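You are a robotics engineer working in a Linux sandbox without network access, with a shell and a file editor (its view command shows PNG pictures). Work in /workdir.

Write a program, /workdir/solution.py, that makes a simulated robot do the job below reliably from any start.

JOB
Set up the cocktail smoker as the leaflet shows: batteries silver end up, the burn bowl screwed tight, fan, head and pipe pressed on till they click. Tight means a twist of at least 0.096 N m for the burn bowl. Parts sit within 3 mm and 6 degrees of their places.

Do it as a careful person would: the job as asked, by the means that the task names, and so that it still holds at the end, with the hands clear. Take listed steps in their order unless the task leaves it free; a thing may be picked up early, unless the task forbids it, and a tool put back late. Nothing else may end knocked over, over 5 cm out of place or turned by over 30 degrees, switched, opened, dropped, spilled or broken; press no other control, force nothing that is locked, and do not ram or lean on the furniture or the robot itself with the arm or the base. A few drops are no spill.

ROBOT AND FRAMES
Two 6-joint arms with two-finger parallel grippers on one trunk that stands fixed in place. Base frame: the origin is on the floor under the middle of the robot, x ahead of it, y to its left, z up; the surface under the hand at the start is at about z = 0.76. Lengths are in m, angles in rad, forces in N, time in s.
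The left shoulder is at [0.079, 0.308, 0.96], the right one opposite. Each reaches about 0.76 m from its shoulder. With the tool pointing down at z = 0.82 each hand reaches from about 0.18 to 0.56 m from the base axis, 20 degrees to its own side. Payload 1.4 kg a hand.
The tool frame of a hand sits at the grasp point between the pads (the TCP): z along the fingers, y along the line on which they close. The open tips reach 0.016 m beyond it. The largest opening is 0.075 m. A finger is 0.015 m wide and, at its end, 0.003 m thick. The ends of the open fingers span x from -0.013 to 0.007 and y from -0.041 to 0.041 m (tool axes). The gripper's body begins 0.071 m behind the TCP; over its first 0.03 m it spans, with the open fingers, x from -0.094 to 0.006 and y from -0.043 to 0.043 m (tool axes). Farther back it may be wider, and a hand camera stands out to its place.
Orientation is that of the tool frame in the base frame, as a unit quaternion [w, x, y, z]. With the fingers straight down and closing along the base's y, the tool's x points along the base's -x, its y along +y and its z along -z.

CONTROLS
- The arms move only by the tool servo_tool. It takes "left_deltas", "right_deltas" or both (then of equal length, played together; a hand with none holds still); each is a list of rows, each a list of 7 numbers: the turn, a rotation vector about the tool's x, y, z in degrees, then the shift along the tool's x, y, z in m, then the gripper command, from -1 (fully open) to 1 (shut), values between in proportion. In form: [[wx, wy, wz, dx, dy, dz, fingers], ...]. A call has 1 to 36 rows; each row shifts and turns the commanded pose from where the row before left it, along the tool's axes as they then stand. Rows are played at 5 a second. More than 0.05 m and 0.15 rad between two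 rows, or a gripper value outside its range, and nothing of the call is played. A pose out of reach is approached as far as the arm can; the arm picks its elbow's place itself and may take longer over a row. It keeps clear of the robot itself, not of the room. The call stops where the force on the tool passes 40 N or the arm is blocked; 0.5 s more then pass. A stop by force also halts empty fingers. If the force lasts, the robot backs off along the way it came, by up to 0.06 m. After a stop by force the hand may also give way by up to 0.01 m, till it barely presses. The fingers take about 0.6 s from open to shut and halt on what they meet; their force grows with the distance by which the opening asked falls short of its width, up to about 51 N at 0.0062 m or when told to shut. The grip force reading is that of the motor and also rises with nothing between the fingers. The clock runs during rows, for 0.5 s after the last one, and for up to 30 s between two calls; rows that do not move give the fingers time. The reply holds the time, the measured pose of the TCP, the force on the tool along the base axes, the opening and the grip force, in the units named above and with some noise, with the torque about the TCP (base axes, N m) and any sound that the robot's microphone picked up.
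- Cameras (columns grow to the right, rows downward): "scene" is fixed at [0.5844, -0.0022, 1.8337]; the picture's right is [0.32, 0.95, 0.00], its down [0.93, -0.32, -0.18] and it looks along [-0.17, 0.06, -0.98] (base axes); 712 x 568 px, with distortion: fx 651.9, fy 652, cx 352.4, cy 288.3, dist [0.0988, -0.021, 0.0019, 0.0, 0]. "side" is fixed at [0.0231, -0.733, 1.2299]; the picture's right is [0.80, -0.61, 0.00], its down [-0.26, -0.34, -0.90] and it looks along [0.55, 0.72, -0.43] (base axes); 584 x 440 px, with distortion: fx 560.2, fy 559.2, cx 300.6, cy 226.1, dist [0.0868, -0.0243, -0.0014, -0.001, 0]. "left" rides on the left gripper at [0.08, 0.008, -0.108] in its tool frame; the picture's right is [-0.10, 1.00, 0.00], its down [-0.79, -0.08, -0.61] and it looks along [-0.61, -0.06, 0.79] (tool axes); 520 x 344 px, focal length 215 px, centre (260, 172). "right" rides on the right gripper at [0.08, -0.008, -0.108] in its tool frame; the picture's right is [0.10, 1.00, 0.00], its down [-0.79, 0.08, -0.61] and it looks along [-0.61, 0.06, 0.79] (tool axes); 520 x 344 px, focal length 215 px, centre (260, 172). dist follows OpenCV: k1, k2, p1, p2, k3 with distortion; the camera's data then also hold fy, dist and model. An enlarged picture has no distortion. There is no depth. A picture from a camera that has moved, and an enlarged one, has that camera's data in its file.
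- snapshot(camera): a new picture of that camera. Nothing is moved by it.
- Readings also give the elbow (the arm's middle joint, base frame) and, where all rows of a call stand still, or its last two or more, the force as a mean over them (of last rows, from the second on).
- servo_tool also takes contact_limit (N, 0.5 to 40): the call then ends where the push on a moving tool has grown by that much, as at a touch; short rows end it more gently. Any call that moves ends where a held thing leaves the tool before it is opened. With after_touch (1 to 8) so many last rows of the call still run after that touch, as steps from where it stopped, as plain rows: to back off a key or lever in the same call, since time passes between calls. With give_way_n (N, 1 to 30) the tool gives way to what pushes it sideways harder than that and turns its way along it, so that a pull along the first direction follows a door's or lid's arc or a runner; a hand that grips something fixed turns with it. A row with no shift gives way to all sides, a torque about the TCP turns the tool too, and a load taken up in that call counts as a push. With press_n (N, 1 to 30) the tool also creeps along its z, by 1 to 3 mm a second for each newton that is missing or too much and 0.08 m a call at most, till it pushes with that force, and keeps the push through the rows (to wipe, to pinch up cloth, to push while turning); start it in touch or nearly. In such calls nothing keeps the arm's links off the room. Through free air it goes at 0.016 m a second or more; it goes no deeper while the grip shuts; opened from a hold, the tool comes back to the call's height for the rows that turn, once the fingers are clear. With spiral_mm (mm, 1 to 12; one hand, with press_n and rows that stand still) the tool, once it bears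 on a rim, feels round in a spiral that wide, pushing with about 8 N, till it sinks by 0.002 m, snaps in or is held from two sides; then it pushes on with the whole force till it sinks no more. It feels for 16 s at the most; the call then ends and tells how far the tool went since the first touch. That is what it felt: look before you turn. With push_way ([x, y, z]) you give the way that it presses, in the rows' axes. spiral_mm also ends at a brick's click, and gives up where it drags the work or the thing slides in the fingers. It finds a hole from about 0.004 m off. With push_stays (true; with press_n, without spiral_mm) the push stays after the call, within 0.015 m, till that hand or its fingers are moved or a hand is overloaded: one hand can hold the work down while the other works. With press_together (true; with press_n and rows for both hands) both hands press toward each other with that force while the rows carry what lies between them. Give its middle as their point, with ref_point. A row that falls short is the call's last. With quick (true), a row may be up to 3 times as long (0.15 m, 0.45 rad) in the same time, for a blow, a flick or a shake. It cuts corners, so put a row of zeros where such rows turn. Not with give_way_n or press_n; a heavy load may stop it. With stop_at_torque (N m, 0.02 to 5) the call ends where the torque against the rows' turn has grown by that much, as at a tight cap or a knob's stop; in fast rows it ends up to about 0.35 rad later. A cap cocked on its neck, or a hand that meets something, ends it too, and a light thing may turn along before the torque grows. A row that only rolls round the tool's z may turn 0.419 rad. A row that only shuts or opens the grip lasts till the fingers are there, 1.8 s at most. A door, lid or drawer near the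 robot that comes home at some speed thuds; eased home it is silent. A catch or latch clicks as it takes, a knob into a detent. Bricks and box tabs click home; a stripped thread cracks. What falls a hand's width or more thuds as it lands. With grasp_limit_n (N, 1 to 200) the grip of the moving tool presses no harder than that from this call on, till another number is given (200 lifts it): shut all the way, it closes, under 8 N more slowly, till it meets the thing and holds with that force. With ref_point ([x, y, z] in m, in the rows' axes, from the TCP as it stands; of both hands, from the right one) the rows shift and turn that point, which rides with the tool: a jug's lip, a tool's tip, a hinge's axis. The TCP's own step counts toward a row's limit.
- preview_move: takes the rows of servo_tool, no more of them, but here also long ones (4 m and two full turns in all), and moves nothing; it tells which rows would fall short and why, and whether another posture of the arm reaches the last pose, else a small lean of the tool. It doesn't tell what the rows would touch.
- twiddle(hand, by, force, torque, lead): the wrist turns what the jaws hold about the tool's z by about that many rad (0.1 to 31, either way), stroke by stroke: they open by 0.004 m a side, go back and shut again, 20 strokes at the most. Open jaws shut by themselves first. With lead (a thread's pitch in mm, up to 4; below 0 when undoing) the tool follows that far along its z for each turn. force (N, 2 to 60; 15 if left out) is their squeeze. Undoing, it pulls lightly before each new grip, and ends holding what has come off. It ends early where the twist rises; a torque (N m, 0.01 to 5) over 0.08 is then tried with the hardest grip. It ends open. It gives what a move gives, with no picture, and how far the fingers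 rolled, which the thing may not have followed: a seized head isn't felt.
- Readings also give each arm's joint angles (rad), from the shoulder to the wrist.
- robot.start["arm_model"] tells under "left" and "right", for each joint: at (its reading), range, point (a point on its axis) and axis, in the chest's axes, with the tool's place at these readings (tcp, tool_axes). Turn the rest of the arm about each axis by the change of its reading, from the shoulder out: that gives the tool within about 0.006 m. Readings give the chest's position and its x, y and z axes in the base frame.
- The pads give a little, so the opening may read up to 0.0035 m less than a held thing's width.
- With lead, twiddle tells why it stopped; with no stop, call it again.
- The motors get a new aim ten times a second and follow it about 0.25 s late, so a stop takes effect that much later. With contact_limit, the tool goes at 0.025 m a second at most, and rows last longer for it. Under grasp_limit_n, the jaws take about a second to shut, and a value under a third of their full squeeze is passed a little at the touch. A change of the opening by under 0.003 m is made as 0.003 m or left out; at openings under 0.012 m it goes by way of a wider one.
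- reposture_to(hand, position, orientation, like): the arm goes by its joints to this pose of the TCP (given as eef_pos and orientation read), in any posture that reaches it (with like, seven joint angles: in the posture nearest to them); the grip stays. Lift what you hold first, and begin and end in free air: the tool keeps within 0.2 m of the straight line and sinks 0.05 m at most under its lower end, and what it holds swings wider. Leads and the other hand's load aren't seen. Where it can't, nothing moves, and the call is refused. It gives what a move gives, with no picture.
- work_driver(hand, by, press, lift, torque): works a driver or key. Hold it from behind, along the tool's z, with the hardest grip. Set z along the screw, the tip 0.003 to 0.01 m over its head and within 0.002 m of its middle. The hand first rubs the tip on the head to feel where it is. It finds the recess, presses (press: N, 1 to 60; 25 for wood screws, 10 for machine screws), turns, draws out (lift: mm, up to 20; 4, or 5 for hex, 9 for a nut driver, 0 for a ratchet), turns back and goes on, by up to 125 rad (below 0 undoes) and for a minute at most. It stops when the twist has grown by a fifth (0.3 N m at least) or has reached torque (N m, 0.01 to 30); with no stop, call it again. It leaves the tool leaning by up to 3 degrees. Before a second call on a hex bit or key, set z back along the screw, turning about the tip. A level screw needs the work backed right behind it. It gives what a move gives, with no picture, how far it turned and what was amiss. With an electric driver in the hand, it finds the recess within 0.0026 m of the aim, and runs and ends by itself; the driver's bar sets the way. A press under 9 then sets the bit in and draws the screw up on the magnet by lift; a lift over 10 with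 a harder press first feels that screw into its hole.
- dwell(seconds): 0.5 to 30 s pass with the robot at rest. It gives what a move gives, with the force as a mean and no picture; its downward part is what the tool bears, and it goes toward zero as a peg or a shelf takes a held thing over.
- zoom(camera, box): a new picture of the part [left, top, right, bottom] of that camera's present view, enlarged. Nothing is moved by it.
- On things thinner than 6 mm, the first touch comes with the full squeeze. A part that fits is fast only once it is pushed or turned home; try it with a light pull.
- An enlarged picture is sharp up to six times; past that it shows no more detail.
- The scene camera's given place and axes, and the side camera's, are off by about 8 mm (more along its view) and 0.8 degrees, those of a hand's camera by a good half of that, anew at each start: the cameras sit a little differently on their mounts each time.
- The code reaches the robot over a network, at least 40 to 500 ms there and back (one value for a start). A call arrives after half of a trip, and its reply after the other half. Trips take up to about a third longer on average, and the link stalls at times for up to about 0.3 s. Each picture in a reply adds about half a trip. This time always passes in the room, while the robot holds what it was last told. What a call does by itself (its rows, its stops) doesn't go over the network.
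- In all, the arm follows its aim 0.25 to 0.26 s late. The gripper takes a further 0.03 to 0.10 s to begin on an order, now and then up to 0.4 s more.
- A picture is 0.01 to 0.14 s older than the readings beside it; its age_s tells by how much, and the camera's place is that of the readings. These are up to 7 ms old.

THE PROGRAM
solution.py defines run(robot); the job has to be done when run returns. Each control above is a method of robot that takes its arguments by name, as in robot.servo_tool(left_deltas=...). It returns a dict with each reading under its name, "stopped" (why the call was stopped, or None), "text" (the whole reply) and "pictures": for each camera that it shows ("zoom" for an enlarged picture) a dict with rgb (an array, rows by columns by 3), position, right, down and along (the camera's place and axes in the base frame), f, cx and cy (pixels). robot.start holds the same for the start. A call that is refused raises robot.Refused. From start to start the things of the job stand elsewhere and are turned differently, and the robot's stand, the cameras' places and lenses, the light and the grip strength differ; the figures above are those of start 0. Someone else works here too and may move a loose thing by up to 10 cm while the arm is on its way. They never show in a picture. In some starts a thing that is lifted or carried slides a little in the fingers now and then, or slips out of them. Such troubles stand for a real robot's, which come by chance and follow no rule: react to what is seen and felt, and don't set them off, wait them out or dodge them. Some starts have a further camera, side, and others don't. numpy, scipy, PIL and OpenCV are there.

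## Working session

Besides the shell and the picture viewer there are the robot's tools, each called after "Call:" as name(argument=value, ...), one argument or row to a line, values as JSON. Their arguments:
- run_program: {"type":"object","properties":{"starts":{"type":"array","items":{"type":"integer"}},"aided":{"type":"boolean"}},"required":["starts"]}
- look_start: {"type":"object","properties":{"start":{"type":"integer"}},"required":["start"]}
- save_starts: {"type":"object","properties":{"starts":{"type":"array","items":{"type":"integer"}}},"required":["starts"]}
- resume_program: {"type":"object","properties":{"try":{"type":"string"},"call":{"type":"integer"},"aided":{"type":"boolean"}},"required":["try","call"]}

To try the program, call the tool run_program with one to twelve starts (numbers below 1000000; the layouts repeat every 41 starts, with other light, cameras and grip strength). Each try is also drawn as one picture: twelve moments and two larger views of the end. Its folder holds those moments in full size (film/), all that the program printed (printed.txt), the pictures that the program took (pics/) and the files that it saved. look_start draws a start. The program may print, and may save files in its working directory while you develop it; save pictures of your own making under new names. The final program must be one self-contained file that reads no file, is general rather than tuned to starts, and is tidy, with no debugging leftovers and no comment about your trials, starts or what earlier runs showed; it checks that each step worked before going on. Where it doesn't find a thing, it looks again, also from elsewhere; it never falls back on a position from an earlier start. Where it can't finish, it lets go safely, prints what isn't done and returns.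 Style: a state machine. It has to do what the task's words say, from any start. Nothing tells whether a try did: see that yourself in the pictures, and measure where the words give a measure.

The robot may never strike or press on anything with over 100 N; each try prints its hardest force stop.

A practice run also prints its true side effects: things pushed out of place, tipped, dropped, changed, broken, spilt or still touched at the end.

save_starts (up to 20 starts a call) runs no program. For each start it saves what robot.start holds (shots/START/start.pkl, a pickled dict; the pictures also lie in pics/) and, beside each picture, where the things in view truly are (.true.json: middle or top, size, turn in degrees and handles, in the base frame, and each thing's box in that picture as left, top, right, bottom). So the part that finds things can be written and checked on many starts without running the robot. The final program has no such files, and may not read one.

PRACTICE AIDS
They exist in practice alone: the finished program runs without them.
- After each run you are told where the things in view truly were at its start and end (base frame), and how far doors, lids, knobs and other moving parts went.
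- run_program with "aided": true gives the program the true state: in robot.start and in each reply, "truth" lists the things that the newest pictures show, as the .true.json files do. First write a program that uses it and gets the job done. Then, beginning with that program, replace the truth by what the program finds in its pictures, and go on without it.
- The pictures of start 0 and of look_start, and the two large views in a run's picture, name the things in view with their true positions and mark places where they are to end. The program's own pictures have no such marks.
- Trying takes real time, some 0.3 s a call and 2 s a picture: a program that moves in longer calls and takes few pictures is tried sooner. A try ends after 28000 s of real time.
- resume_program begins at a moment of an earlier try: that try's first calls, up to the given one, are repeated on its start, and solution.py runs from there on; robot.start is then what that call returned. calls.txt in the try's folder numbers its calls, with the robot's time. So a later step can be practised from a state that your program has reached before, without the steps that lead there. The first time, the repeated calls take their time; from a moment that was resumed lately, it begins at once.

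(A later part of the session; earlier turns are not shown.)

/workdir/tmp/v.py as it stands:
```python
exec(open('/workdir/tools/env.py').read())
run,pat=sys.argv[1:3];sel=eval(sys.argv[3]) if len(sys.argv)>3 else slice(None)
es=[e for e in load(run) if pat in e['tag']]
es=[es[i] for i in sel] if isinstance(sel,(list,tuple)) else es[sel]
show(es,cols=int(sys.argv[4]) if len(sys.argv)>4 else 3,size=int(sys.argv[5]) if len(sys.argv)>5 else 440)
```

Call:
run_program(
  starts=[46,51,58,60,82,83,84,85,86,87,88,89],
)

```text
start 46: the program ran to its end; ended at 1337 s after 959 calls; force stops 0; side effects: sm dome on the floor; picture: runs/042_start46/film.png
truly, at the start (base frame, m): battery middle [0.524, -0.221, 0.799], turned -99.0 degrees; battery middle [0.516, -0.272, 0.799], turned -99.0 degrees; oak pellet middle [0.507, -0.324, 0.789], turned -99.0 degrees; rocks glass middle [0.401, 0.184, 0.792], turned -62.0 degrees; ice ball middle [0.441, 0.339, 0.783], turned -70.0 degrees; smoke dome middle [0.562, 0.293, 0.825], turned -92.0 degrees; fan wheel middle [0.455, -0.2, 0.767], turned -95.0 degrees; smoker head middle [0.374, -0.285, 0.782], turned -107.0 degrees; burn bowl middle [0.39, -0.384, 0.773], turned -73.0 degrees; smoke pipe middle [0.683, -0.343, 0.815], turned 53.0 degrees; ice mould middle [0.441, 0.339, 0.765], turned -70.0 degrees; parts holder middle [0.516, -0.272, 0.774], turned -99.0 degrees; smoker board middle [0.519, 0.004, 0.806], turned -96.0 degrees
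truly, at the end (base frame, m): battery middle [0.523, -0.06, 0.829], turned -78.0 degrees; battery middle [0.503, -0.058, 0.829], turned -74.0 degrees; oak pellet middle [0.509, -0.097, 0.89], turned -65.0 degrees; rocks glass middle [0.524, 0.065, 0.812], turned -96.0 degrees; ice ball middle [0.525, 0.064, 0.81], turned -105.0 degrees; smoke dome middle [0.585, 0.444, 0.055], turned 128.0 degrees; fan wheel middle [0.51, -0.09, 0.849], turned -72.0 degrees; smoker head middle [0.511, -0.078, 0.857], turned -96.0 degrees; burn bowl middle [0.51, -0.096, 0.876], turned 136.0 degrees; smoke pipe middle [0.683, -0.343, 0.815], turned 53.0 degrees; saucer middle [0.123, -0.812, 0.93], turned 174.0 degrees; ice mould middle [0.441, 0.339, 0.765], turned -70.0 degrees
Not done: dome, pipe

start 51: the program ran to its end; ended at 1033 s after 722 calls; force stops 0; side effects: none; picture: runs/042_start51/film.png
truly, at the start (base frame, m): battery middle [0.587, -0.155, 0.799], turned -114.0 degrees; battery middle [0.566, -0.203, 0.799], turned -114.0 degrees; oak pellet middle [0.544, -0.25, 0.789], turned -114.0 degrees; rocks glass middle [0.406, 0.328, 0.792], turned -89.0 degrees; ice ball middle [0.466, 0.441, 0.783], turned -55.0 degrees; smoke dome middle [0.584, 0.395, 0.825], turned -82.0 degrees; fan wheel middle [0.388, -0.136, 0.767], turned -99.0 degrees; smoker head middle [0.422, -0.218, 0.782], turned -125.0 degrees; burn bowl middle [0.395, -0.325, 0.773], turned -86.0 degrees; smoke pipe middle [0.68, -0.227, 0.815], turned 91.0 degrees; saucer middle [0.29, -0.771, 0.93], turned -175.0 degrees; smoker board middle [0.524, 0.105, 0.806], turned -85.0 degrees; top left island unit drawer middle [0.044, -0.721, 0.783], slid to 0.0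 (shut 0.0, open 0.475); hibiscus bottle middle [0.589, -0.62, 0.793], turned 8.0 degrees; leaflet middle [0.689, 0.112, 0.905], turned -83.0 degrees
truly, at the end (base frame, m): battery middle [0.538, 0.042, 0.829], turned -87.0 degrees; battery middle [0.518, 0.04, 0.829], turned -89.0 degrees; oak pellet middle [0.532, 0.004, 0.89], turned -71.0 degrees; rocks glass middle [0.517, 0.166, 0.812], turned -105.0 degrees; ice ball middle [0.516, 0.162, 0.81], turned -82.0 degrees; smoke dome middle [0.517, 0.166, 0.845], turned -91.0 degrees; fan wheel middle [0.531, 0.01, 0.849], turned -100.0 degrees; smoker head middle [0.53, 0.022, 0.856], turned -85.0 degrees; burn bowl middle [0.531, 0.004, 0.876], turned 146.0 degrees; smoke pipe middle [0.522, 0.105, 0.904], turned -85.0 degrees; saucer middle [0.29, -0.771, 0.93], turned -175.0 degrees; shot glass middle [0.106, -0.798, 0.95], turned -175.0 degrees; ice mould middle [0.466, 0.441, 0.765], turned -55.0 degrees; top left island unit drawer middle [0.044, -0.721, 0.783], slid to 0.0 (shut 0.0, open 0.475)
truly, parts that move: top left island unit drawer slides from 0 (shut) to 475 (open) mm: 0 at the start, 0 to 0 on the way, 0 at the end
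The smoker is set up.

start 58: the program ran to its end; ended at 1108 s after 776 calls; force stops 0; side effects: none; picture: runs/042_start58/film.png
truly, at the start (base frame, m): battery middle [0.53, -0.182, 0.799], turned -68.0 degrees; battery middle [0.549, -0.231, 0.799], turned -68.0 degrees; oak pellet middle [0.569, -0.279, 0.789], turned -68.0 degrees; rocks glass middle [0.474, 0.214, 0.792], turned -92.0 degrees; ice ball middle [0.423, 0.319, 0.783], turned -89.0 degrees; smoke dome middle [0.608, 0.31, 0.825], turned -86.0 degrees; fan wheel middle [0.374, -0.101, 0.767], turned -122.0 degrees; smoker head middle [0.423, -0.252, 0.782], turned -89.0 degrees; burn bowl middle [0.389, -0.378, 0.773], turned -82.0 degrees; smoke pipe middle [0.655, -0.318, 0.815], turned 90.0 degrees; saucer middle [0.212, -0.818, 0.93], turned 179.0 degrees; smoker board middle [0.548, 0.024, 0.806], turned -91.0 degrees; ice mould middle [0.423, 0.319, 0.765], turned -89.0 degrees; top left island unit drawer middle [-0.026, -0.739, 0.783], slid to 0.0 (shut 0.0, open 0.475); hibiscus bottle middle [0.527, -0.704, 0.793], turned 2.0 degrees; parts holder middle [0.549, -0.231, 0.774], turned -68.0 degrees
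truly, at the end (base frame, m): battery middle [0.557, -0.039, 0.829], turned -53.0 degrees; battery middle [0.537, -0.039, 0.829], turned -51.0 degrees; oak pellet middle [0.547, -0.077, 0.891], turned -37.0 degrees; rocks glass middle [0.55, 0.085, 0.812], turned -113.0 degrees; ice ball middle [0.551, 0.088, 0.81], turned -120.0 degrees; smoke dome middle [0.549, 0.086, 0.845], turned -102.0 degrees; fan wheel middle [0.546, -0.07, 0.849], turned -140.0 degrees; smoker head middle [0.546, -0.058, 0.857], turned -91.0 degrees; burn bowl middle [0.546, -0.076, 0.877], turned 136.0 degrees; smoke pipe middle [0.548, 0.025, 0.905], turned -90.0 degrees; ice mould middle [0.423, 0.319, 0.765], turned -89.0 degrees; saucer middle [0.212, -0.818, 0.93], turned 179.0 degrees
truly, parts that move: top left island unit drawer slides from 0 (shut) to 475 (open) mm: 0 at the start, 0 to 0 on the way, 0 at the end
The smoker is set up.

start 60: the program ran to its end; ended at 1003 s after 671 calls; force stops 0; side effects: none; picture: runs/042_start60/film.png
truly, at the start (base frame, m): battery middle [0.489, -0.209, 0.799], turned -73.0 degrees; battery middle [0.504, -0.259, 0.799], turned -73.0 degrees; oak pellet middle [0.519, -0.309, 0.789], turned -73.0 degrees; rocks glass middle [0.451, 0.246, 0.792], turned -103.0 degrees; ice ball middle [0.518, 0.334, 0.783], turned -118.0 degrees; smoke dome middle [0.673, 0.28, 0.825], turned -91.0 degrees; fan wheel middle [0.359, -0.171, 0.767], turned -83.0 degrees; smoker head middle [0.379, -0.321, 0.782], turned -101.0 degrees; burn bowl middle [0.325, -0.262, 0.773], turned -92.0 degrees; smoke pipe middle [0.63, -0.367, 0.815], turned 73.0 degrees; smoker board middle [0.52, -0.014, 0.806], turned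 -97.0 degrees; saucer middle [0.11, -0.822, 0.93], turned 173.0 degrees; hibiscus bottle middle [0.434, -0.736, 0.793], turned -4.0 degrees; leaflet middle [0.68, -0.047, 0.905], turned -98.0 degrees; parts holder middle [0.504, -0.259, 0.774], turned -73.0 degrees; lime bottle middle [0.525, -0.747, 0.793], turned -2.0 degrees
truly, at the end (base frame, m): battery middle [0.523, -0.078, 0.829], turned -54.0 degrees; battery middle [0.503, -0.075, 0.829], turned -78.0 degrees; oak pellet middle [0.51, -0.113, 0.891], turned -45.0 degrees; rocks glass middle [0.527, 0.048, 0.812], turned -129.0 degrees; ice ball middle [0.526, 0.048, 0.81], turned -155.0 degrees; smoke dome middle [0.528, 0.049, 0.845], turned -117.0 degrees; fan wheel middle [0.51, -0.107, 0.849], turned -35.0 degrees; smoker head middle [0.511, -0.095, 0.857], turned -97.0 degrees; burn bowl middle [0.51, -0.113, 0.877], turned 50.0 degrees; smoke pipe middle [0.521, -0.012, 0.905], turned -96.0 degrees; saucer middle [0.11, -0.822, 0.93], turned 173.0 degrees
The smoker is set up.

start 82: the program ran to its end; ended at 1195 s after 710 calls; force stops 0; side effects: none; picture: runs/042_start82/film.png
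truly, at the start (base frame, m): battery middle [0.517, -0.176, 0.799], turned -90.0 degrees; battery middle [0.516, -0.228, 0.799], turned -90.0 degrees; oak pellet middle [0.516, -0.28, 0.789], turned -90.0 degrees; rocks glass middle [0.466, 0.255, 0.792], turned -93.0 degrees; ice ball middle [0.486, 0.369, 0.783], turned -103.0 degrees; smoke dome middle [0.651, 0.307, 0.825], turned -105.0 degrees; fan wheel middle [0.439, -0.176, 0.767], turned -88.0 degrees; smoker head middle [0.402, -0.26, 0.782], turned -96.0 degrees; burn bowl middle [0.377, -0.368, 0.773], turned -105.0 degrees; smoke pipe middle [0.623, -0.338, 0.815], turned 72.0 degrees; saucer middle [0.171, -0.816, 0.93], turned 176.0 degrees; smoker board middle [0.546, 0.009, 0.806], turned -94.0 degrees; hibiscus bottle middle [0.491, -0.717, 0.793], turned -1.0 degrees; top left island unit drawer middle [-0.063, -0.727, 0.783], slid to 0.0 (shut 0.0, open 0.475); parts holder middle [0.516, -0.228, 0.774], turned -90.0 degrees; ice mould middle [0.486, 0.369, 0.765], turned -103.0 degrees
truly, at the end (base frame, m): battery middle [0.552, -0.055, 0.829], turned -78.0 degrees; battery middle [0.532, -0.054, 0.829], turned -73.0 degrees; oak pellet middle [0.54, -0.091, 0.891], turned -64.0 degrees; rocks glass middle [0.551, 0.07, 0.812], turned -118.0 degrees; ice ball middle [0.547, 0.07, 0.81], turned -135.0 degrees; smoke dome middle [0.551, 0.07, 0.845], turned -128.0 degrees; fan wheel middle [0.539, -0.085, 0.849], turned -75.0 degrees; smoker head middle [0.541, -0.073, 0.857], turned -95.0 degrees; burn bowl middle [0.539, -0.091, 0.877], turned 114.0 degrees; smoke pipe middle [0.547, 0.01, 0.905], turned -94.0 degrees; saucer middle [0.171, -0.816, 0.93], turned 176.0 degrees;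 ice mould middle [0.486, 0.369, 0.765], turned -103.0 degrees
truly, parts that move: top left island unit drawer slides from 0 (shut) to 475 (open) mm: 0 at the start, 0 to 0 on the way, 0 at the end
The smoker is set up.

start 83: the program ran to its end; ended at 1207 s after 676 calls; force stops 0; side effects: none; picture: runs/042_start83/film.png
truly, at the start (base frame, m): battery middle [0.566, -0.234, 0.799], turned -99.0 degrees; battery middle [0.557, -0.285, 0.799], turned -99.0 degrees; oak pellet middle [0.549, -0.337, 0.789], turned -99.0 degrees; rocks glass middle [0.423, 0.205, 0.792], turned -119.0 degrees; ice ball middle [0.543, 0.201, 0.783], turned -132.0 degrees; smoke dome middle [0.673, 0.304, 0.825], turned -70.0 degrees; fan wheel middle [0.471, -0.196, 0.767], turned -129.0 degrees; smoker head middle [0.421, -0.303, 0.782], turned -122.0 degrees; burn bowl middle [0.548, -0.4, 0.773], turned -108.0 degrees; smoke pipe middle [0.72, -0.333, 0.815], turned 81.0 degrees; smoker board middle [0.556, 0.01, 0.806], turned -93.0 degrees; parts holder middle [0.557, -0.285, 0.774], turned -99.0 degrees; ice mould middle [0.543, 0.201, 0.765], turned -132.0 degrees
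truly, at the end (base frame, m): battery middle [0.562, -0.054, 0.829], turned -73.0 degrees; battery middle [0.542, -0.053, 0.829], turned -73.0 degrees; oak pellet middle [0.549, -0.09, 0.89], turned -65.0 degrees; rocks glass middle [0.559, 0.072, 0.812], turned -124.0 degrees; ice ball middle [0.56, 0.071, 0.81], turned -145.0 degrees; smoke dome middle [0.559, 0.072, 0.845], turned -95.0 degrees; fan wheel middle [0.55, -0.084, 0.849], turned -107.0 degrees; smoker head middle [0.551, -0.072, 0.857], turned -93.0 degrees; burn bowl middle [0.55, -0.09, 0.876], turned 110.0 degrees; smoke pipe middle [0.555, 0.011, 0.904], turned -93.0 degrees; saucer middle [0.191, -0.82, 0.93], turned 177.0 degrees
The smoker is set up.

start 84: the program ran to its end; ended at 1164 s after 744 calls; force stops 0; side effects: none; picture: runs/042_start84/film.png
truly, at the start (base frame, m): battery middle [0.518, -0.104, 0.799], turned -74.0 degrees; battery middle [0.532, -0.154, 0.799], turned -74.0 degrees; oak pellet middle [0.546, -0.204, 0.789], turned -74.0 degrees; rocks glass middle [0.337, 0.311, 0.792], turned -90.0 degrees; ice ball middle [0.464, 0.449, 0.783], turned -121.0 degrees; smoke dome middle [0.519, 0.323, 0.825], turned -80.0 degrees; fan wheel middle [0.385, -0.079, 0.767], turned -57.0 degrees; smoker head middle [0.421, -0.212, 0.782], turned -61.0 degrees; burn bowl middle [0.484, -0.287, 0.773], turned -99.0 degrees; smoke pipe middle [0.637, -0.21, 0.815], turned 88.0 degrees; parts holder middle [0.532, -0.154, 0.774], turned -74.0 degrees; smoker board middle [0.519, 0.107, 0.806], turned -85.0 degrees; parts holder middle [0.637, -0.211, 0.791], turned -92.0 degrees
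truly, at the end (base frame, m): battery middle [0.535, 0.044, 0.829], turned -43.0 degrees; battery middle [0.515, 0.043, 0.829], turned -54.0 degrees; oak pellet middle [0.528, 0.007, 0.89], turned -52.0 degrees; rocks glass middle [0.514, 0.168, 0.812], turned -106.0 degrees; ice ball middle [0.515, 0.171, 0.81], turned -176.0 degrees; smoke dome middle [0.514, 0.168, 0.845], turned -95.0 degrees; fan wheel middle [0.527, 0.013, 0.849], turned -67.0 degrees; smoker head middle [0.526, 0.025, 0.857], turned -85.0 degrees; burn bowl middle [0.528, 0.007, 0.876], turned 106.0 degrees; smoke pipe middle [0.519, 0.108, 0.904], turned -85.0 degrees; saucer middle [0.276, -0.767, 0.93], turned -175.0 degrees; shot glass middle [0.093, -0.792, 0.95], turned -175.0 degrees; ice mould middle [0.462, 0.452, 0.765], turned -121.0 degrees; top left island unit drawer middle [0.031, -0.714, 0.783], slid to 0.0 (shut 0.0, open 0.475)
truly, parts that move: top left island unit drawer slides from 0 (shut) to 475 (open) mm: 0 at the start, 0 to 0 on the way, 0 at the end
The smoker is set up.

start 85: the program ran to its end; ended at 1102 s after 694 calls; force stops 0; side effects: none; picture: runs/042_start85/film.png
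truly, at the start (base frame, m): battery middle [0.531, -0.216, 0.799], turned -80.0 degrees; battery middle [0.54, -0.268, 0.799], turned -80.0 degrees; oak pellet middle [0.549, -0.319, 0.789], turned -80.0 degrees; rocks glass middle [0.4, 0.235, 0.792], turned -108.0 degrees; ice ball middle [0.485, 0.312, 0.783], turned -88.0 degrees; smoke dome middle [0.651, 0.309, 0.825], turned -68.0 degrees; fan wheel middle [0.412, -0.186, 0.767], turned -111.0 degrees; smoker head middle [0.414, -0.325, 0.782], turned -93.0 degrees; burn bowl middle [0.506, -0.39, 0.773], turned -108.0 degrees; smoke pipe middle [0.709, -0.353, 0.815], turned 101.0 degrees; parts holder middle [0.54, -0.268, 0.774], turned -80.0 degrees; smoker board middle [0.538, -0.008, 0.806], turned -95.0 degrees; ice mould middle [0.485, 0.312, 0.765], turned -88.0 degrees; leaflet middle [0.704, -0.022, 0.905], turned -94.0 degrees
truly, at the end (base frame, m): battery middle [0.543, -0.072, 0.829], turned -52.0 degrees; battery middle [0.523, -0.07, 0.829], turned -77.0 degrees; oak pellet middle [0.531, -0.108, 0.89], turned -65.0 degrees; rocks glass middle [0.543, 0.053, 0.812], turned -129.0 degrees; ice ball middle [0.544, 0.053, 0.81], turned -119.0 degrees; smoke dome middle [0.543, 0.053, 0.845], turned -89.0 degrees; fan wheel middle [0.53, -0.102, 0.849], turned -114.0 degrees; smoker head middle [0.531, -0.09, 0.857], turned -95.0 degrees; burn bowl middle [0.53, -0.108, 0.876], turned 110.0 degrees; smoke pipe middle [0.538, -0.007, 0.905], turned -94.0 degrees; saucer middle [0.152, -0.828, 0.93], turned 175.0 degrees; ice mould middle [0.485, 0.312, 0.765], turned -88.0 degrees
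The smoker is set up.

start 86: the program ran to its end; ended at 1165 s after 689 calls; force stops 0; side effects: none; picture: runs/042_start86/film.png
truly, at the start (base frame, m): battery middle [0.529, -0.101, 0.799], turned -87.0 degrees; battery middle [0.532, -0.153, 0.799], turned -87.0 degrees; oak pellet middle [0.535, -0.205, 0.789], turned -87.0 degrees; rocks glass middle [0.355, 0.265, 0.792], turned -88.0 degrees; ice ball middle [0.36, 0.401, 0.783], turned -88.0 degrees; smoke dome middle [0.55, 0.388, 0.825], turned -66.0 degrees; fan wheel middle [0.418, -0.115, 0.767], turned -49.0 degrees; smoker head middle [0.46, -0.233, 0.782], turned -87.0 degrees; burn bowl middle [0.408, -0.302, 0.773], turned -88.0 degrees; smoke pipe middle [0.622, -0.246, 0.815], turned 86.0 degrees; saucer middle [0.233, -0.778, 0.93], turned -179.0 degrees; smoker board middle [0.528, 0.08, 0.806], turned -89.0 degrees; shot glass middle [0.049, -0.792, 0.95], turned -179.0 degrees; ice mould middle [0.36, 0.401, 0.765], turned -88.0 degrees; hibiscus bottle middle [0.542, -0.648, 0.793], turned 4.0 degrees; top left island unit drawer middle [-0.008, -0.711, 0.783], slid to 0.0 (shut 0.0, open 0.475)
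truly, at the end (base frame, m): battery middle [0.538, 0.017, 0.829], turned -69.0 degrees; battery middle [0.518, 0.016, 0.829], turned -88.0 degrees; oak pellet middle [0.53, -0.021, 0.89], turned -57.0 degrees; rocks glass middle [0.527, 0.141, 0.812], turned -110.0 degrees; ice ball middle [0.525, 0.14, 0.81], turned -117.0 degrees; smoke dome middle [0.525, 0.141, 0.845], turned -86.0 degrees; fan wheel middle [0.529, -0.015, 0.849], turned -67.0 degrees; smoker head middle [0.529, -0.003, 0.857], turned -90.0 degrees; burn bowl middle [0.529, -0.021, 0.876], turned 132.0 degrees; smoke pipe middle [0.527, 0.081, 0.904], turned -88.0 degrees; ice mould middle [0.361, 0.4, 0.765], turned -88.0 degrees; saucer middle [0.233, -0.778, 0.93], turned -179.0 degrees; shot glass middle [0.049, -0.792, 0.95], turned -179.0 degrees
truly, parts that move: top left island unit drawer slides from 0 (shut) to 475 (open) mm: 0 at the start, 0 to 0 on the way, 0 at the end
The smoker is set up.

start 87: the program ran to its end; ended at 1116 s after 753 calls; force stops 0; side effects: none; picture: runs/042_start87/film.png
truly, at the start (base frame, m): battery middle [0.524, -0.221, 0.799], turned -99.0 degrees; battery middle [0.516, -0.272, 0.799], turned -99.0 degrees; oak pellet middle [0.507, -0.324, 0.789], turned -99.0 degrees; rocks glass middle [0.401, 0.184, 0.792], turned -62.0 degrees; ice ball middle [0.441, 0.339, 0.783], turned -70.0 degrees; smoke dome middle [0.562, 0.293, 0.825], turned -92.0 degrees; fan wheel middle [0.455, -0.2, 0.767], turned -95.0 degrees; smoker head middle [0.374, -0.285, 0.782], turned -107.0 degrees; burn bowl middle [0.39, -0.384, 0.773], turned -73.0 degrees; smoke pipe middle [0.683, -0.343, 0.815], turned 53.0 degrees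; smoker board middle [0.519, 0.004, 0.806], turned -96.0 degrees; hibiscus bottle middle [0.445, -0.721, 0.793], turned -3.0 degrees; shot glass middle [-0.063, -0.804, 0.95], turned 174.0 degrees; leaflet middle [0.686, -0.021, 0.905], turned -98.0 degrees; ice mould middle [0.441, 0.339, 0.765], turned -70.0 degrees; top left island unit drawer middle [-0.109, -0.716, 0.783], slid to 0.0 (shut 0.0, open 0.475)
truly, at the end (base frame, m): battery middle [0.522, -0.06, 0.829], turned -74.0 degrees; battery middle [0.502, -0.059, 0.829], turned -76.0 degrees; oak pellet middle [0.509, -0.096, 0.89], turned -64.0 degrees; rocks glass middle [0.525, 0.065, 0.812], turned -87.0 degrees; ice ball middle [0.526, 0.065, 0.81], turned -105.0 degrees; smoke dome middle [0.523, 0.065, 0.845], turned -117.0 degrees; fan wheel middle [0.509, -0.09, 0.849], turned -73.0 degrees; smoker head middle [0.511, -0.078, 0.857], turned -96.0 degrees; burn bowl middle [0.509, -0.096, 0.876], turned 146.0 degrees; smoke pipe middle [0.518, 0.005, 0.905], turned -95.0 degrees; saucer middle [0.123, -0.812, 0.93], turned 174.0 degrees; ice mould middle [0.441, 0.339, 0.765], turned -70.0 degrees
truly, parts that move: top left island unit drawer slides from 0 (shut) to 475 (open) mm: 0 at the start, 0 to 0 on the way, 0 at the end
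The smoker is set up.

start 88: the program ran to its end; ended at 1059 s after 784 calls; force stops 0; side effects: none; picture: runs/042_start88/film.png
truly, at the start (base frame, m): battery middle [0.54, -0.213, 0.799], turned -104.0 degrees; battery middle [0.528, -0.263, 0.799], turned -104.0 degrees; oak pellet middle [0.515, -0.314, 0.789], turned -104.0 degrees; rocks glass middle [0.392, 0.179, 0.792], turned -124.0 degrees; ice ball middle [0.444, 0.276, 0.783], turned -106.0 degrees; smoke dome middle [0.573, 0.319, 0.825], turned -113.0 degrees; fan wheel middle [0.412, -0.068, 0.767], turned -80.0 degrees; smoker head middle [0.389, -0.259, 0.782], turned -88.0 degrees; burn bowl middle [0.35, -0.329, 0.773], turned -81.0 degrees; smoke pipe middle [0.644, -0.307, 0.815], turned 101.0 degrees; parts holder middle [0.528, -0.263, 0.774], turned -104.0 degrees; smoker board middle [0.539, 0.034, 0.806], turned -92.0 degrees; ice mould middle [0.444, 0.276, 0.765], turned -106.0 degrees; parts holder middle [0.644, -0.308, 0.791], turned -79.0 degrees
truly, at the end (base frame, m): battery middle [0.547, -0.03, 0.829], turned -67.0 degrees; battery middle [0.527, -0.028, 0.829], turned -94.0 degrees; oak pellet middle [0.536, -0.066, 0.89], turned -62.0 degrees; rocks glass middle [0.541, 0.096, 0.812], turned -147.0 degrees; ice ball middle [0.541, 0.096, 0.81], turned -128.0 degrees; smoke dome middle [0.541, 0.096, 0.845], turned -134.0 degrees; fan wheel middle [0.536, -0.06, 0.849], turned -107.0 degrees; smoker head middle [0.536, -0.048, 0.857], turned -92.0 degrees; burn bowl middle [0.535, -0.066, 0.876], turned 106.0 degrees; smoke pipe middle [0.539, 0.036, 0.904], turned -92.0 degrees; saucer middle [0.194, -0.804, 0.93], turned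 178.0 degrees; ice mould middle [0.444, 0.277, 0.765], turned -105.0 degrees
The smoker is set up.

start 89: the program ran to its end; ended at 1067 s after 737 calls; force stops 0; side effects: none; picture: runs/042_start89/film.png
truly, at the start (base frame, m): battery middle [0.525, -0.087, 0.799], turned -81.0 degrees; battery middle [0.533, -0.138, 0.799], turned -81.0 degrees; oak pellet middle [0.542, -0.189, 0.789], turned -81.0 degrees; rocks glass middle [0.37, 0.267, 0.792], turned -78.0 degrees; ice ball middle [0.366, 0.417, 0.783], turned -62.0 degrees; smoke dome middle [0.531, 0.406, 0.825], turned -94.0 degrees; fan wheel middle [0.387, 0.01, 0.767], turned -73.0 degrees; smoker head middle [0.459, -0.208, 0.782], turned -87.0 degrees; burn bowl middle [0.375, -0.238, 0.773], turned -67.0 degrees; smoke pipe middle [0.659, -0.206, 0.815], turned 110.0 degrees; saucer middle [0.289, -0.757, 0.93], turned -174.0 degrees; smoker board middle [0.516, 0.121, 0.806], turned -84.0 degrees; ice mould middle [0.366, 0.417, 0.765], turned -62.0 degrees; leaflet middle [0.676, 0.122, 0.905], turned -83.0 degrees; top left island unit drawer middle [0.043, -0.709, 0.783], slid to 0.0 (shut 0.0, open 0.475); hibiscus bottle middle [0.587, -0.603, 0.793], turned 9.0 degrees
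truly, at the end (base frame, m): battery middle [0.532, 0.059, 0.829], turned -65.0 degrees; battery middle [0.512, 0.057, 0.829], turned -52.0 degrees; oak pellet middle [0.526, 0.021, 0.891], turned -59.0 degrees; rocks glass middle [0.509, 0.182, 0.812], turned -93.0 degrees; ice ball middle [0.507, 0.183, 0.81], turned -99.0 degrees; smoke dome middle [0.508, 0.182, 0.845], turned -111.0 degrees; fan wheel middle [0.525, 0.027, 0.849], turned -90.0 degrees; smoker head middle [0.524, 0.039, 0.857], turned -84.0 degrees; burn bowl middle [0.526, 0.021, 0.877], turned 166.0 degrees; smoke pipe middle [0.515, 0.122, 0.905], turned -83.0 degrees; ice mould middle [0.366, 0.417, 0.765], turned -62.0 degrees; saucer middle [0.289, -0.757, 0.93], turned -174.0 degrees; shot glass middle [0.106, -0.786, 0.95], turned -174.0 degrees; top left island unit drawer middle [0.043, -0.709, 0.783], slid to 0.0 (shut 0.0, open 0.475)
truly, parts that move: top left island unit drawer slides from 0 (shut) to 475 (open) mm: 0 at the start, 0 to 0 on the way, 0 at the end
The smoker is set up.
```

```bash
cd /workdir; awk '/== approach \[.dome/{f=1} f' runs/042_start46/log.txt | cut -c1-260 | head -70; cat runs/042_start46/printed.txt | head
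```

```text
== approach ['dome'] t 1244.7 real 2761 call 855
  plan ('left', '2.9', '(-0 30)', '(-25 30)') None
  locate dome 0.86 95 moved [0.7 0.8 0.0 deg | -0.3 4.1 -1.8 mm] 1
  locate dome 0.81 106 moved [0.0 0.3 -0.0 deg | -0.5 -0.7 -0.7 mm] 1
== grasp ['dome'] t 1254.3 real 2770 call 859
  settle True [-0.29 -0.7   0.71]
  grip (0, 45) 23.6 41.2
== carry ['dome'] t 1265.5 real 2786 call 864
== lost ['dome'] t 1270.2 real 2797 call 865
== find ['dome'] t 1272.1 real 2801 call 866
  spot Search(span=1, step=1, grain=3, least=0.53) 0.46 118 [509.28  79.26 779.13] -0
  spot Search(span=1, step=1, grain=3, least=0.53) 0.46 142 [488.35 -52.47 777.88] 0
  spot Search(span=1, step=1, grain=3, least=0.53) 0.35 133 [ 580.38 -379.51  761.21] -0
  spot Search(span=1, step=1, grain=3, least=0.53) 0.49 129 [487.01 -57.95 780.24] 0
  spot Search(span=1, step=1, grain=3, least=0.53) 0.36 138 [479.18 -69.5  778.66] 0
  spot Search(span=1, step=1, grain=3, least=0.53) 0.33 133 [540.09 233.38 756.23] 0
  spot Search(span=1, step=1, grain=3, least=0.53) 0.35 145 [ 626.81 -313.56  759.6 ] -0
  spot Search(span=1, step=1, grain=3, least=0.53) 0.47 145 [470.74  12.26 778.38] -0
  spot Search(span=1, step=1, grain=3, least=0.53) 0.37 130 [478.81 -81.13 779.01] 0
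== give_up ['dome'] t 1327.7 real 2910 call 957
== finish ['dome'] t 1327.7 real 2910 call 957
end
  first battery[0.0 0.0 0.0 deg | 62.6 10.2 43.7 mm]
  second battery[0.0 0.0 0.0 deg | 62.6 -10.2 43.7 mm]
  fan[0.0 0.0 0.0 deg | 94.0 -0.0 82.0 mm]
  head[0.0 0.0 0.0 deg | 82.0 -0.0 73.7 mm]
  bowl[0.0 0.0 0.0 deg | 100.0 -0.0 103.0 mm]
  pellet[0.0 0.0 0.0 deg | 100.0 -0.0 115.0 mm]
  glass[0.0 0.0 0.0 deg | -62.0 -0.0 18.6 mm]
  ice[0.0 0.0 0.0 deg | -62.0 -0.0 28.1 mm]
  board
  [522.51  12.92 760.  ]
Not done: dome, pipe
```

```bash
cd /workdir && for s in 51 58 60 82 83 84 85 86 87 88 89; do python tools/sum.py 042_start$s | grep -E "^#|LOST|PUT_DOWN|BACK_OFF|POKE|SWAP|RECENTRE|leant|stopped|blocked|align.* align" | grep -v "^  'bowl'.*T T T r check [0-9./]*([-0-9. ]*)$" | cut -c1-520; done
```

```text
# 042_start51
  'fan' t243 a@187 (right 4.3 (28 30) (24 30))  0.89 0.84 g c align x3 0.66/2(-0.2 0.6 17.1) i 0.66/2(-0.7 1.2 8.0) align x2 0.65/2(-0.1 -0.3 17.6) i p !['heard: snap'] r check 0.84/2(-0.1 -0.3 -1.3)
  'head' t332 a@264 (right 5.0 (-7 35) (34 35))  0.86 0.86 0.89 g c align x2 0.66/2(-0.4 -0.7 12.8) i 0.64/2(0.3 0.3 4.4) p r check 0.71/2(0.4 0.0 0.8) POKE@320 !['heard: snap'] check 0.76/2(0.2 -0.1 -1.5)
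# 042_start58
  'fan' t247 a@195 (right 3.9 (36 25) (19 25))  0.87 0.84 g c align x3 0.67/2(-0.1 -0.0 16.8) i 0.64/2(-1.0 2.8 8.9) align x2 0.67/2(-0.1 0.3 18.4) i 0.65/2(-0.7 1.4 8.1) align x3 0.65/2(0.1 -0.8 16.9) i p !['heard: snap'] r check 0.80/2(-0.2 -0.2 -1.2)
# 042_start60
# 042_start82
# 042_start83
# 042_start84
  'fan' t270 a@204 (right 4.3 (35 30) (25 30))  0.86 0.81 g c align x3 0.71/2(0.2 -0.4 17.6) i 0.65/2(0.7 1.3 8.1) align x3 0.70/2(0.2 0.2 16.3) i p !['heard: snap'] r check 0.81/2(-0.1 -0.3 -1.2)
# 042_start85
  'head' t336 a@232 (right 4.6 (20 30) (19 30))  0.23 0.22 LOST@235 FIND@235 a@256 (right 4.5 (19 30) (19 30))  0.82 0.81 0.84 g c align x3 0.69/2(-0.4 -0.5 13.5) i 0.63/2(-0.0 0.3 4.6) p !['heard: snap'] r check 0.73/2(0.0 -0.1 -1.3)
# 042_start86
  'head' t370 a@248 (right 5.0 (22 35) (20 35))  0.81 0.82 0.88 g c align x3 0.70/2(0.4 0.4 11.6) i 0.64/2(0.1 0.4 5.1) align x3 0.67/2(-0.6 0.1 11.7) i p !['heard: snap'] r check 0.73/2(0.1 0.4 -1.3)
# 042_start87
  'head' t358 a@275 (right 4.0 (14 25) (25 25))  0.84 0.84 0.86 g c align x3 0.70/2(0.4 0.3 13.7) i 0.61/2(0.2 0.2 4.4) p r check 0.71/2(0.2 0.0 0.7) POKE@341 !['heard: snap'] check 0.71/2(0.2 -0.0 -0.1)
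# 042_start88
  'dome' t841 a@645 (left 3.2 (0 30) (-22 30))  0.21 LOST@647 FIND@647 a@658 (left 3.8 (0 40) (-22 40))  0.82 0.83 g c align unsettled x4 0.68/2(0.9 -0.4 13.2) i r check 0.74/2(0.7 -2.0 0.3)
# 042_start89
  'head' t328 a@253 (right 5.4 (31 35) (33 35))  0.79 0.78 0.73 g c align x3 0.72/2(0.0 0.1 11.0) i p r check 0.65/2(0.2 0.2 2.8) POKE@315 !['heard: snap'] check 0.77/2(0.2 -0.2 -1.4)
```

```bash
cd /workdir && python tools/sum.py 042_start46 | cut -c1-900; awk '$1>=858 && $1<=870' runs/042_start46/trace.txt | cut -c1-260; sed -n 860,868p runs/042_start46/calls.txt; grep -n "left the tool" runs/*/log.txt runs/*/calls.txt | head
```

```text
# 042_start46
  'first battery' t0 FIND@0 calibrate FIND@64 a@93 (right 4.3 (11 25) (35 25))  0.81 0.82 g c align x2 0.86/2(-0.4 0.1 41.0) i p r check 0.80/2(0.2 -0.6 -0.4)
  'second battery' t201 a@140 (right 4.8 (-9 25) (15 25))  0.78 0.80 g c align x4 0.81/2(-0.8 0.4 40.5) i p r check 0.79/2(-0.3 -0.2 -0.5)
  'fan' t299 a@206 (right 3.3 (34 20) (55 20))  0.88 0.85 g c align x3 0.73/2(-0.2 0.3 15.9) i p !['heard: snap'] r check 0.66/2(-0.2 -0.0 -0.8)
  'head' t366 a@256 (right 4.0 (14 25) (25 25))  0.84 0.84 0.83 g LOST@267 FIND@268 a@289 (right 4.1 (16 25) (15 25))  0.86 0.88 g c align x3 0.71/2(0.5 -0.2 13.4) i 0.66/2(0.2 -0.2 4.1) p !['heard: snap'] r check 0.76/2(0.3 -0.1 -1.0)
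  'bowl' t491 a@350 (right 2.0 (-10 20) (25 20))  0.87 0.84 g LOST@359 FIND@360 a@371 (right 2.0 (-10 20) (25 20))  0.84 0.83 g c align x5 0.61/2(-0.1 0.1 15.1) i thread 0.67/2(0.1 0.9 2.6) sssssssss T T T r check 0.66/2(-0.0 -0.3 0.1)
  'pellet' t791 a@496 (right 3.3 (-9 20) (25 20))  0.90 0.91 g c align x3 0.77/2(0.8 -0.2 20.9) i p r check 0.80/2(0.1 -1.1 -0.4)
  'glass' t864 a@548 (left 2.3 (0 20) (-25 20))  0.87 0.90 g c LOST@560 FIND@561 a@602 (left 9.0 (62 24) (-25 65))  0.48 0.49 0.56 LOST@606 FIND@606 a@647 (left 11.4 (62 24) (-25 65))  0.47 0.47 0.56 0.41 LOST@653 FIND@653 a@684 (left inf (-90 87) (0 0))  LOST@684 FIND@684 a@735 (left 2.3 (-20 20) (-25 20))  0.25 0.35 LOST@738 FIND@738 a@759 (left 2.2 (-0 20) (-25 20))  0.89 0.90 g c align x3 0.68/2(-0.2 0.5 13.8) i r check 0.76/2(-0.2 -0.6 -0.3)
  'ice' t1184 a@809 (left 2.6 (10 20) (-25 20))  0.87 0.90 g c align x3 0.89/2(0.7 0.5 7.3) i r check 0.70/2(1.1 0.7 -38.8)
  'dome' t1245 a@855 (left 2.9 (-0 30) (-25 30))  0.86 0.81 g c LOST@865 FIND@866 GIVE_UP@957 FINISH@957 B:
858 approach left 5 part  lag [-2. 16. -3.  2. -6. -7.] way [-1  1  1 -1 -1 -1] sag [ 0. -1. -6.  5.  2.  0.] F [0.2, -0.9, 1.1] M [0.01, 0.03, 0.03] w 42.0
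860 grasp left 6 part  lag [ 5. 16. -2.  1. -0. -7.] way [ 1  1  1 -1 -1 -1] sag [ 0. -1. -6.  5.  2.  0.] F [0.0, 0.3, 0.3] M [0.0, 0.0, 0.0] w 42.0
861 grasp left 11 part  lag [ 4. 15. -1.  1. -5. -7.] way [ 1  1  1 -1 -1 -1] sag [ 0. -1. -6.  5.  2.  0.] F [0.3, 0.7, 0.8] M [0.02, 0.02, 0.01] w 42.0
862 grasp left 5 part  lag [-2. 12.  1. -3. -5. -3.] way [-1  1  1 -1 -1 -1] sag [-0. -1. -7.  5.  1. -1.] F [-1.5, -0.5, 0.7] M [0.01, 0.05, -0.01] w 42.0
863 grasp left 3 part  lag [-1. 12.  1. -2. -0. -4.] way [-1  1  1 -1 -1 -1] sag [-0. -1. -7.  5.  1. -1.] F [-0.5, -0.4, 0.6] M [0.07, 0.01, 0.01] w 23.6
864 grasp left 8 part [-1.7 1.3 94.9 deg | -233.6 3.6 -0.6 mm] lag [ -2. -28. -19.  -5.  -4.  -3.] way [-1 -1 -1  1 -1 -1] sag [-0. -1. -7.  5.  1. -1.] F [0.3, -0.8, -2.6] M [0.03, -0.08, 0.01] w 23.6
866 lost left 6 part  lag [-1. 10. -5.  4. -1. -0.] way [ 0  1 -1  1  0  0] sag [-0. -1. -7.  5.  1. -1.] F [-3.2, 1.0, -1.3] M [0.0, -0.01, 0.0] w 0.0
867 find left 16 part  lag [-0. -7. 10.  6. -1. -3.] way [-1 -1  1  1  1  1] sag [-0. -1. -7.  5.  1. -1.] F [0.6, 0.7, 1.2] M [0.04, -0.03, -0.02] w 0.0
868 find right 19 part  lag [-7. -6. -7.  2.  2. -1.] way [-1 -1 -1  1  1  1] sag [-2. -4.  3. -1.  3.  8.] F [0.8, 1.4, -0.5] M [-0.04, 0.04, -0.04] w 74.6
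860 1256.6 s servo_tool
861 1259.5 s servo_tool
862 1261.2 s servo_tool
863 1263.2 s servo_tool
864 1265.5 s servo_tool
865 1270.2 s servo_tool
866 1272.1 s servo_tool
867 1276.2 s servo_tool
868 1280.8 s servo_tool
runs/012_start0/log.txt:42:   !! right stopped in row 5 (right hand): the held thing left the tool; the commanded pose is now the measured one ["right joints allow a turn about the tool's z of: [2.269, -1.92]", 'stopped in row 5 (right hand): the held thing left the tool; the commanded pose is now the measured one']
runs/019_start1/log.txt:82:   !! right stopped in row 19 (right hand): the held thing left the tool; the commanded pose is now the measured one ['stopped in row 19 (right hand): the held thing left the tool; the commanded pose is now the measured one']
runs/019_start1/log.txt:95:   !! right stopped in row 17 (right hand): the held thing left the tool; the commanded pose is now the measured one ['stopped in row 17 (right hand): the held thing left the tool; the commanded pose is now the measured one']
runs/019_start1/log.txt:100:   !! right stopped in row 15 (right hand): the held thing left the tool; the commanded pose is now the measured one ['stopped in row 15 (right hand): the held thing left the tool; the commanded pose is now the measured one']
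runs/019_start1/log.txt:105:   !! right stopped in row 5 (right hand): the held thing left the tool; the commanded pose is now the measured one ['stopped in row 5 (right hand): the held thing left the tool; the commanded pose is now the measured one']
runs/019_start1/log.txt:110:   !! right stopped in row 5 (right hand): the held thing left the tool; the commanded pose is now the measured one ['stopped in row 5 (right hand): the held thing left the tool; the commanded pose is now the measured one']
runs/019_start1/log.txt:114:   !! right stopped in row 3 (right hand): the held thing left the tool; the commanded pose is now the measured one ['stopped in row 3 (right hand): the held thing left the tool; the commanded pose is now the measured one']
runs/037_start43/log.txt:214:   !! right stopped in row 1 (right hand): the held thing left the tool; the commanded pose is now the measured one ['stopped in row 1 (right hand): the held thing left the tool; the commanded pose is now the measured one']
runs/037_start43/log.txt:261:   !! right stopped in row 3 (right hand): the held thing left the tool; the commanded pose is now the measured one ['stopped in row 3 (right hand): the held thing left the tool; the commanded pose is now the measured one']
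runs/037_start43/log.txt:269:   !! right stopped in row 1 (right hand): the held thing left the tool; the commanded pose is now the measured one ['stopped in row 1 (right hand): the held thing left the tool; the commanded pose is now the measured one']
```

View /workdir/runs/042_start46/film.png

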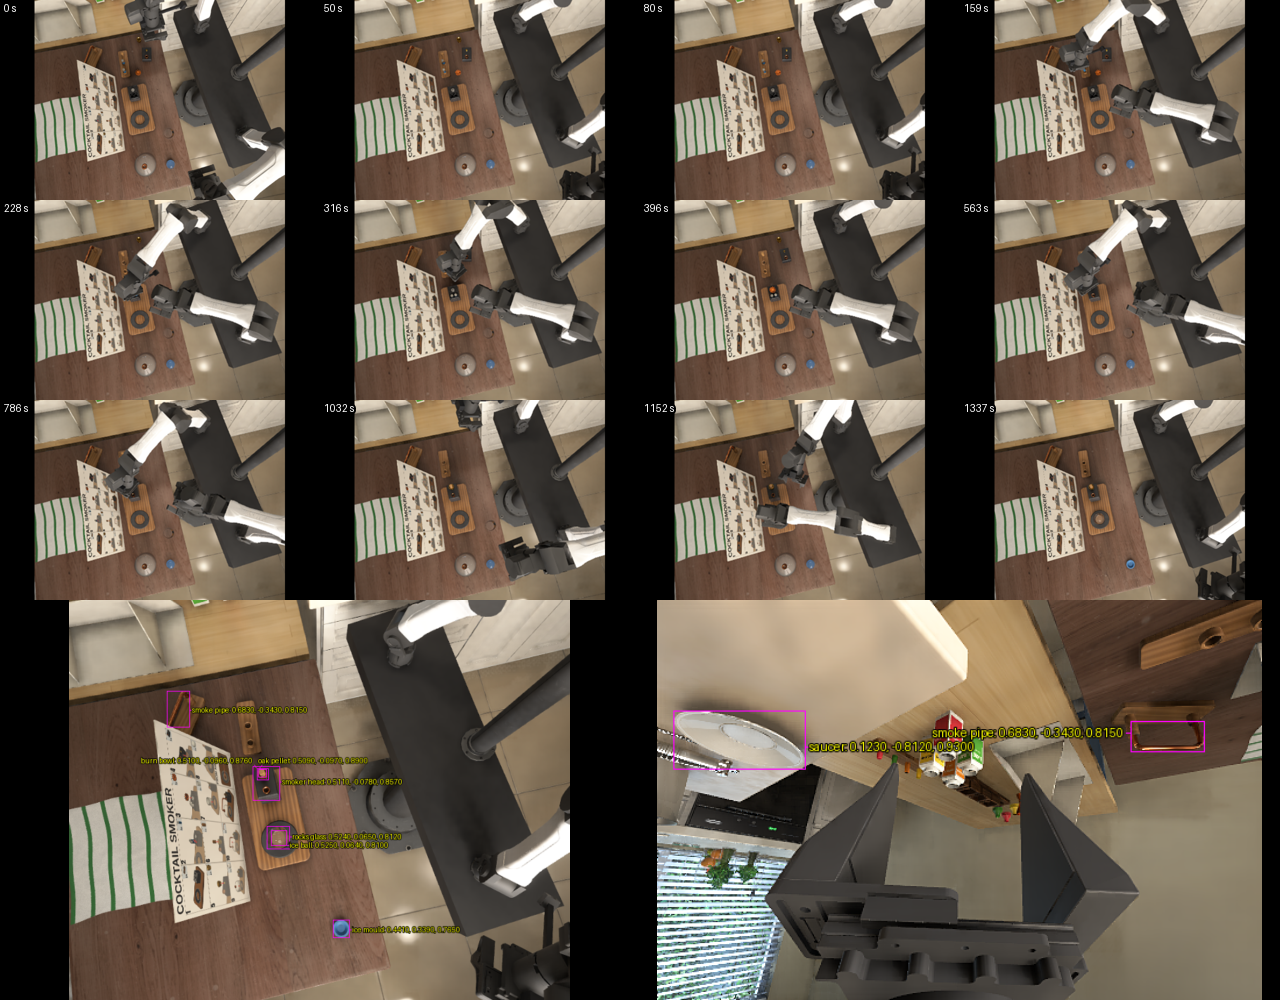

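```bash
cd /workdir && awk '/== approach \[.glass/{f=1} /== approach \[.ice/{f=0} f' runs/042_start46/log.txt | cut -c1-150 | head -90; python tmp/v.py 042_start46 'glass approach' '[2,4,5,9,11]' 3 480
```

```text
== approach ['glass'] t 864.5 real 2077 call 548
  plan ('left', '2.3', '(0 20)', '(-25 20)') None
  locate glass 0.87 139 moved [0.3 -0.2 0.0 deg | -1.1 2.7 -4.2 mm] 1
  locate glass 0.90 139 moved [0.2 -0.1 0.0 deg | -0.5 -0.6 0.6 mm] 1
== grasp ['glass'] t 875.8 real 2093 call 552
  settle True [-0.37  0.72 -1.  ]
  grip (0, 20) 56.5 20.0
== carry ['glass'] t 890.5 real 2117 call 558
== lost ['glass'] t 899.0 real 2136 call 560
== find ['glass'] t 900.9 real 2138 call 561
  spot Search(span=1, step=1, grain=2, least=0.42) 0.47 96 [381.24 157.97 759.58] -0
  spot Search(span=360, step=12, grain=2, least=0.42) 0.52 76 [551.75 176.8  760.17] -95
  spot Search(span=1, step=1, grain=2, least=0.42) 0.34 142 [568.38   2.98 778.2 ] -0
  spot Search(span=360, step=12, grain=2, least=0.42) 0.36 55 [657.93 247.84 759.46] -95
  spot Search(span=1, step=1, grain=2, least=0.42) 0.33 94 [ 594.61 -175.21  759.63] -0
  spot Search(span=360, step=12, grain=2, least=0.42) 0.53 60 [ 735.54 -261.27  759.5 ] -86
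  spot Search(span=1, step=1, grain=2, least=0.42) 0.39 119 [594.95 -33.65 759.59] -0
  spot Search(span=360, step=12, grain=2, least=0.42) 0.71 95 [528.64 182.08 760.9 ] -95
== approach ['glass'] t 935.1 real 2222 call 602
  plan ('left', '9.0', '(62 24)', '(-25 65)') None
  locate glass 0.48 88 moved [-1.2 -4.1 -0.1 deg | 8.6 21.3 -2.7 mm] 1
  locate glass 0.49 83 moved [-0.6 -4.1 -0.4 deg | -3.1 20.9 -4.2 mm] 1
  locate glass 0.56 92 moved [0.6 -3.9 -0.3 deg | 1.4 14.9 -3.6 mm] 1
== lost ['glass'] t 950.7 real 2245 call 606
== find ['glass'] t 950.7 real 2245 call 606
  spot Search(span=1, step=1, grain=2, least=0.42) 0.45 96 [381.3  157.96 759.61] 0
  spot Search(span=360, step=12, grain=2, least=0.42) 0.52 76 [551.72 176.81 760.17] -95
  spot Search(span=1, step=1, grain=2, least=0.42) 0.36 142 [568.     3.42 777.75] -0
  spot Search(span=360, step=12, grain=2, least=0.42) 0.36 93 [486.46  97.71 779.2 ] -103
  spot Search(span=1, step=1, grain=2, least=0.42) 0.31 136 [468.54 -13.29 776.89] -0
  spot Search(span=360, step=12, grain=2, least=0.42) 0.50 95 [ 497.1  -311.81  774.1 ] -96
  spot Search(span=1, step=1, grain=2, least=0.42) 0.39 124 [593.9  -34.75 760.78] 0
  spot Search(span=360, step=12, grain=2, least=0.42) 0.72 94 [520.76 182.76 760.69] -95
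== approach ['glass'] t 987.1 real 2322 call 647
  plan ('left', '11.4', '(62 24)', '(-25 65)') None
  locate glass 0.47 93 moved [0.6 -4.1 0.0 deg | 8.3 -14.9 -2.3 mm] 1
  locate glass 0.47 93 moved [-0.2 -4.2 -0.0 deg | -1.1 -16.5 -3.5 mm] 1
  locate glass 0.56 89 moved [2.1 -4.6 -0.3 deg | 3.0 22.8 -2.9 mm] 1
  locate glass 0.41 92 moved [-0.9 -6.2 -0.1 deg | 3.1 -0.2 -0.8 mm] 1
== lost ['glass'] t 1005.9 real 2343 call 653
== find ['glass'] t 1005.9 real 2343 call 653
  spot Search(span=1, step=1, grain=2, least=0.42) 0.45 96 [381.26 157.95 759.6 ] -0
  spot Search(span=360, step=12, grain=2, least=0.42) 0.54 76 [552.19 176.76 759.77] -95
  spot Search(span=1, step=1, grain=2, least=0.42) 0.34 142 [568.34   2.43 778.34] 0
  spot Search(span=360, step=12, grain=2, least=0.42) 0.37 55 [659.55 246.2  759.4 ] -98
  spot Search(span=1, step=1, grain=2, least=0.42) 0.35 133 [469.12 -15.07 779.86] 0
  spot Search(span=360, step=12, grain=2, least=0.42) 0.62 50 [ 744.   -321.7   760.52] 90
== approach ['glass'] t 1032.0 real 2396 call 684
  plan ('left', 'inf', '(-90 87)', '(0 0)') None
== lost ['glass'] t 1032.0 real 2398 call 684
== find ['glass'] t 1032.0 real 2398 call 684
  spot Search(span=1, step=1, grain=2, least=0.42) 0.45 96 [381.27 157.97 759.61] -0
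  spot Search(span=360, step=12, grain=2, least=0.42) 0.53 76 [551.86 176.77 759.94] -95
  spot Search(span=1, step=1, grain=2, least=0.42) 0.38 121 [588.09 -16.07 758.46] 0
  spot Search(span=360, step=12, grain=2, least=0.42) 0.45 52 [ 742.66 -434.06  759.82] -3
  spot Search(span=1, step=1, grain=2, least=0.42) 0.30 117 [ 650.36 -357.27  773.39] 0
  spot Search(span=360, step=12, grain=2, least=0.42) 0.54 49 [ 746.8  -323.57  760.26] 90
  spot Search(span=1, step=1, grain=2, least=0.42) 0.39 119 [595.36 -34.53 759.02] 0
  spot Search(span=360, step=12, grain=2, least=0.42) 0.29 90 [551.68 178.63 759.19] -98
  spot Search(span=1, step=1, grain=2, least=0.42) 0.79 142 [378.68 158.84 756.17] 0
  spot Search(span=360, step=12, grain=2, least=0.42) 0.49 93 [381.64 166.99 758.17] 70
== approach ['glass'] t 1079.9 real 2491 call 735
  plan ('left', '2.3', '(-20 20)', '(-25 20)') None
  locate glass 0.25 139 moved [0.5 2.0 0.0 deg | 6.8 16.0 3.3 mm] 1
  locate glass 0.35 141 moved [-0.4 -0.5 0.0 deg | 83.9 -24.5 -4.0 mm] 1
== lost ['glass'] t 1092.6 real 2508 call 738
== find ['glass'] t 1092.6 real 2508 call 738
  spot Search(span=1, step=1, grain=2, least=0.42) 0.42 134 [525.03  78.47 778.09] 0
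  spot Search(span=360, step=12, grain=2, least=0.42) 0.49 48 [520.51  -6.4  778.5 ] -95
  spot Search(span=1, step=1, grain=2, least=0.42) 0.84 140 [418.27 224.34 752.48] -0
  spot Search(span=360, step=12, grain=2, least=0.42) 0.40 55 [ 679.41 -347.33  774.59] -139
== approach ['glass'] t 1108.2 real 2542 call 759
  plan ('left', '2.2', '(-0 20)', '(-25 20)') None
  locate glass 0.89 139 moved [0.5 -0.3 -0.0 deg | -1.8 -0.6 -4.3 mm] 1
  locate glass 0.90 139 moved [0.1 -0.2 -0.0 deg | -0.1 -0.5 0.8 mm] 1
== grasp ['glass'] t 1123.1 real 2557 call 763
  settle True [-1.28 -0.03 -1.48]
  grip (0, 20) 55.4 20.5
== carry ['glass'] t 1134.7 real 2572 call 768
== align ['glass'] t 1144.3 real 2591 call 770
  set board [521.91  12.22 761.81] -94.8
  locate glass 0.67 219 moved [-0.1 0.0 0.2 deg | -0.7 -0.5 1.6 mm] goal [-0.7 0.5 70.6 deg | 0.1 -6.1 26.9 mm] 2
  settle True [-0.86  0.65 -0.77]
  locate glass 0.68 220 moved [-0.0 0.0 -1.4 deg | -0.3 -3.7 -0.1 mm] goal [-0.2 0.2 68.8 deg | 2.9 -2.4 12.7 mm] 2
  settle True [ 0.41 -0.15  0.37]
  locate glass 0.68 220 moved [0.1 0.0 1.0 deg | 0.0 0.3 -0.1 mm] goal [0.1 -0.1 70.3 deg | -0.2 0.5 13.8 mm] 2
== insert ['glass'] t 1174.5 real 2656 call 797
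    play [-0.2 0.3 70.3 deg | -0.6 -1.0 -0.7 mm] F [-0.13 -0.48  1.43] M [-0.07, 0.0, 0.04] w 55.3
== release ['glass'] t 1179.1 real 2661 call 798
  grip (65, 200) 65.3 0.1
```

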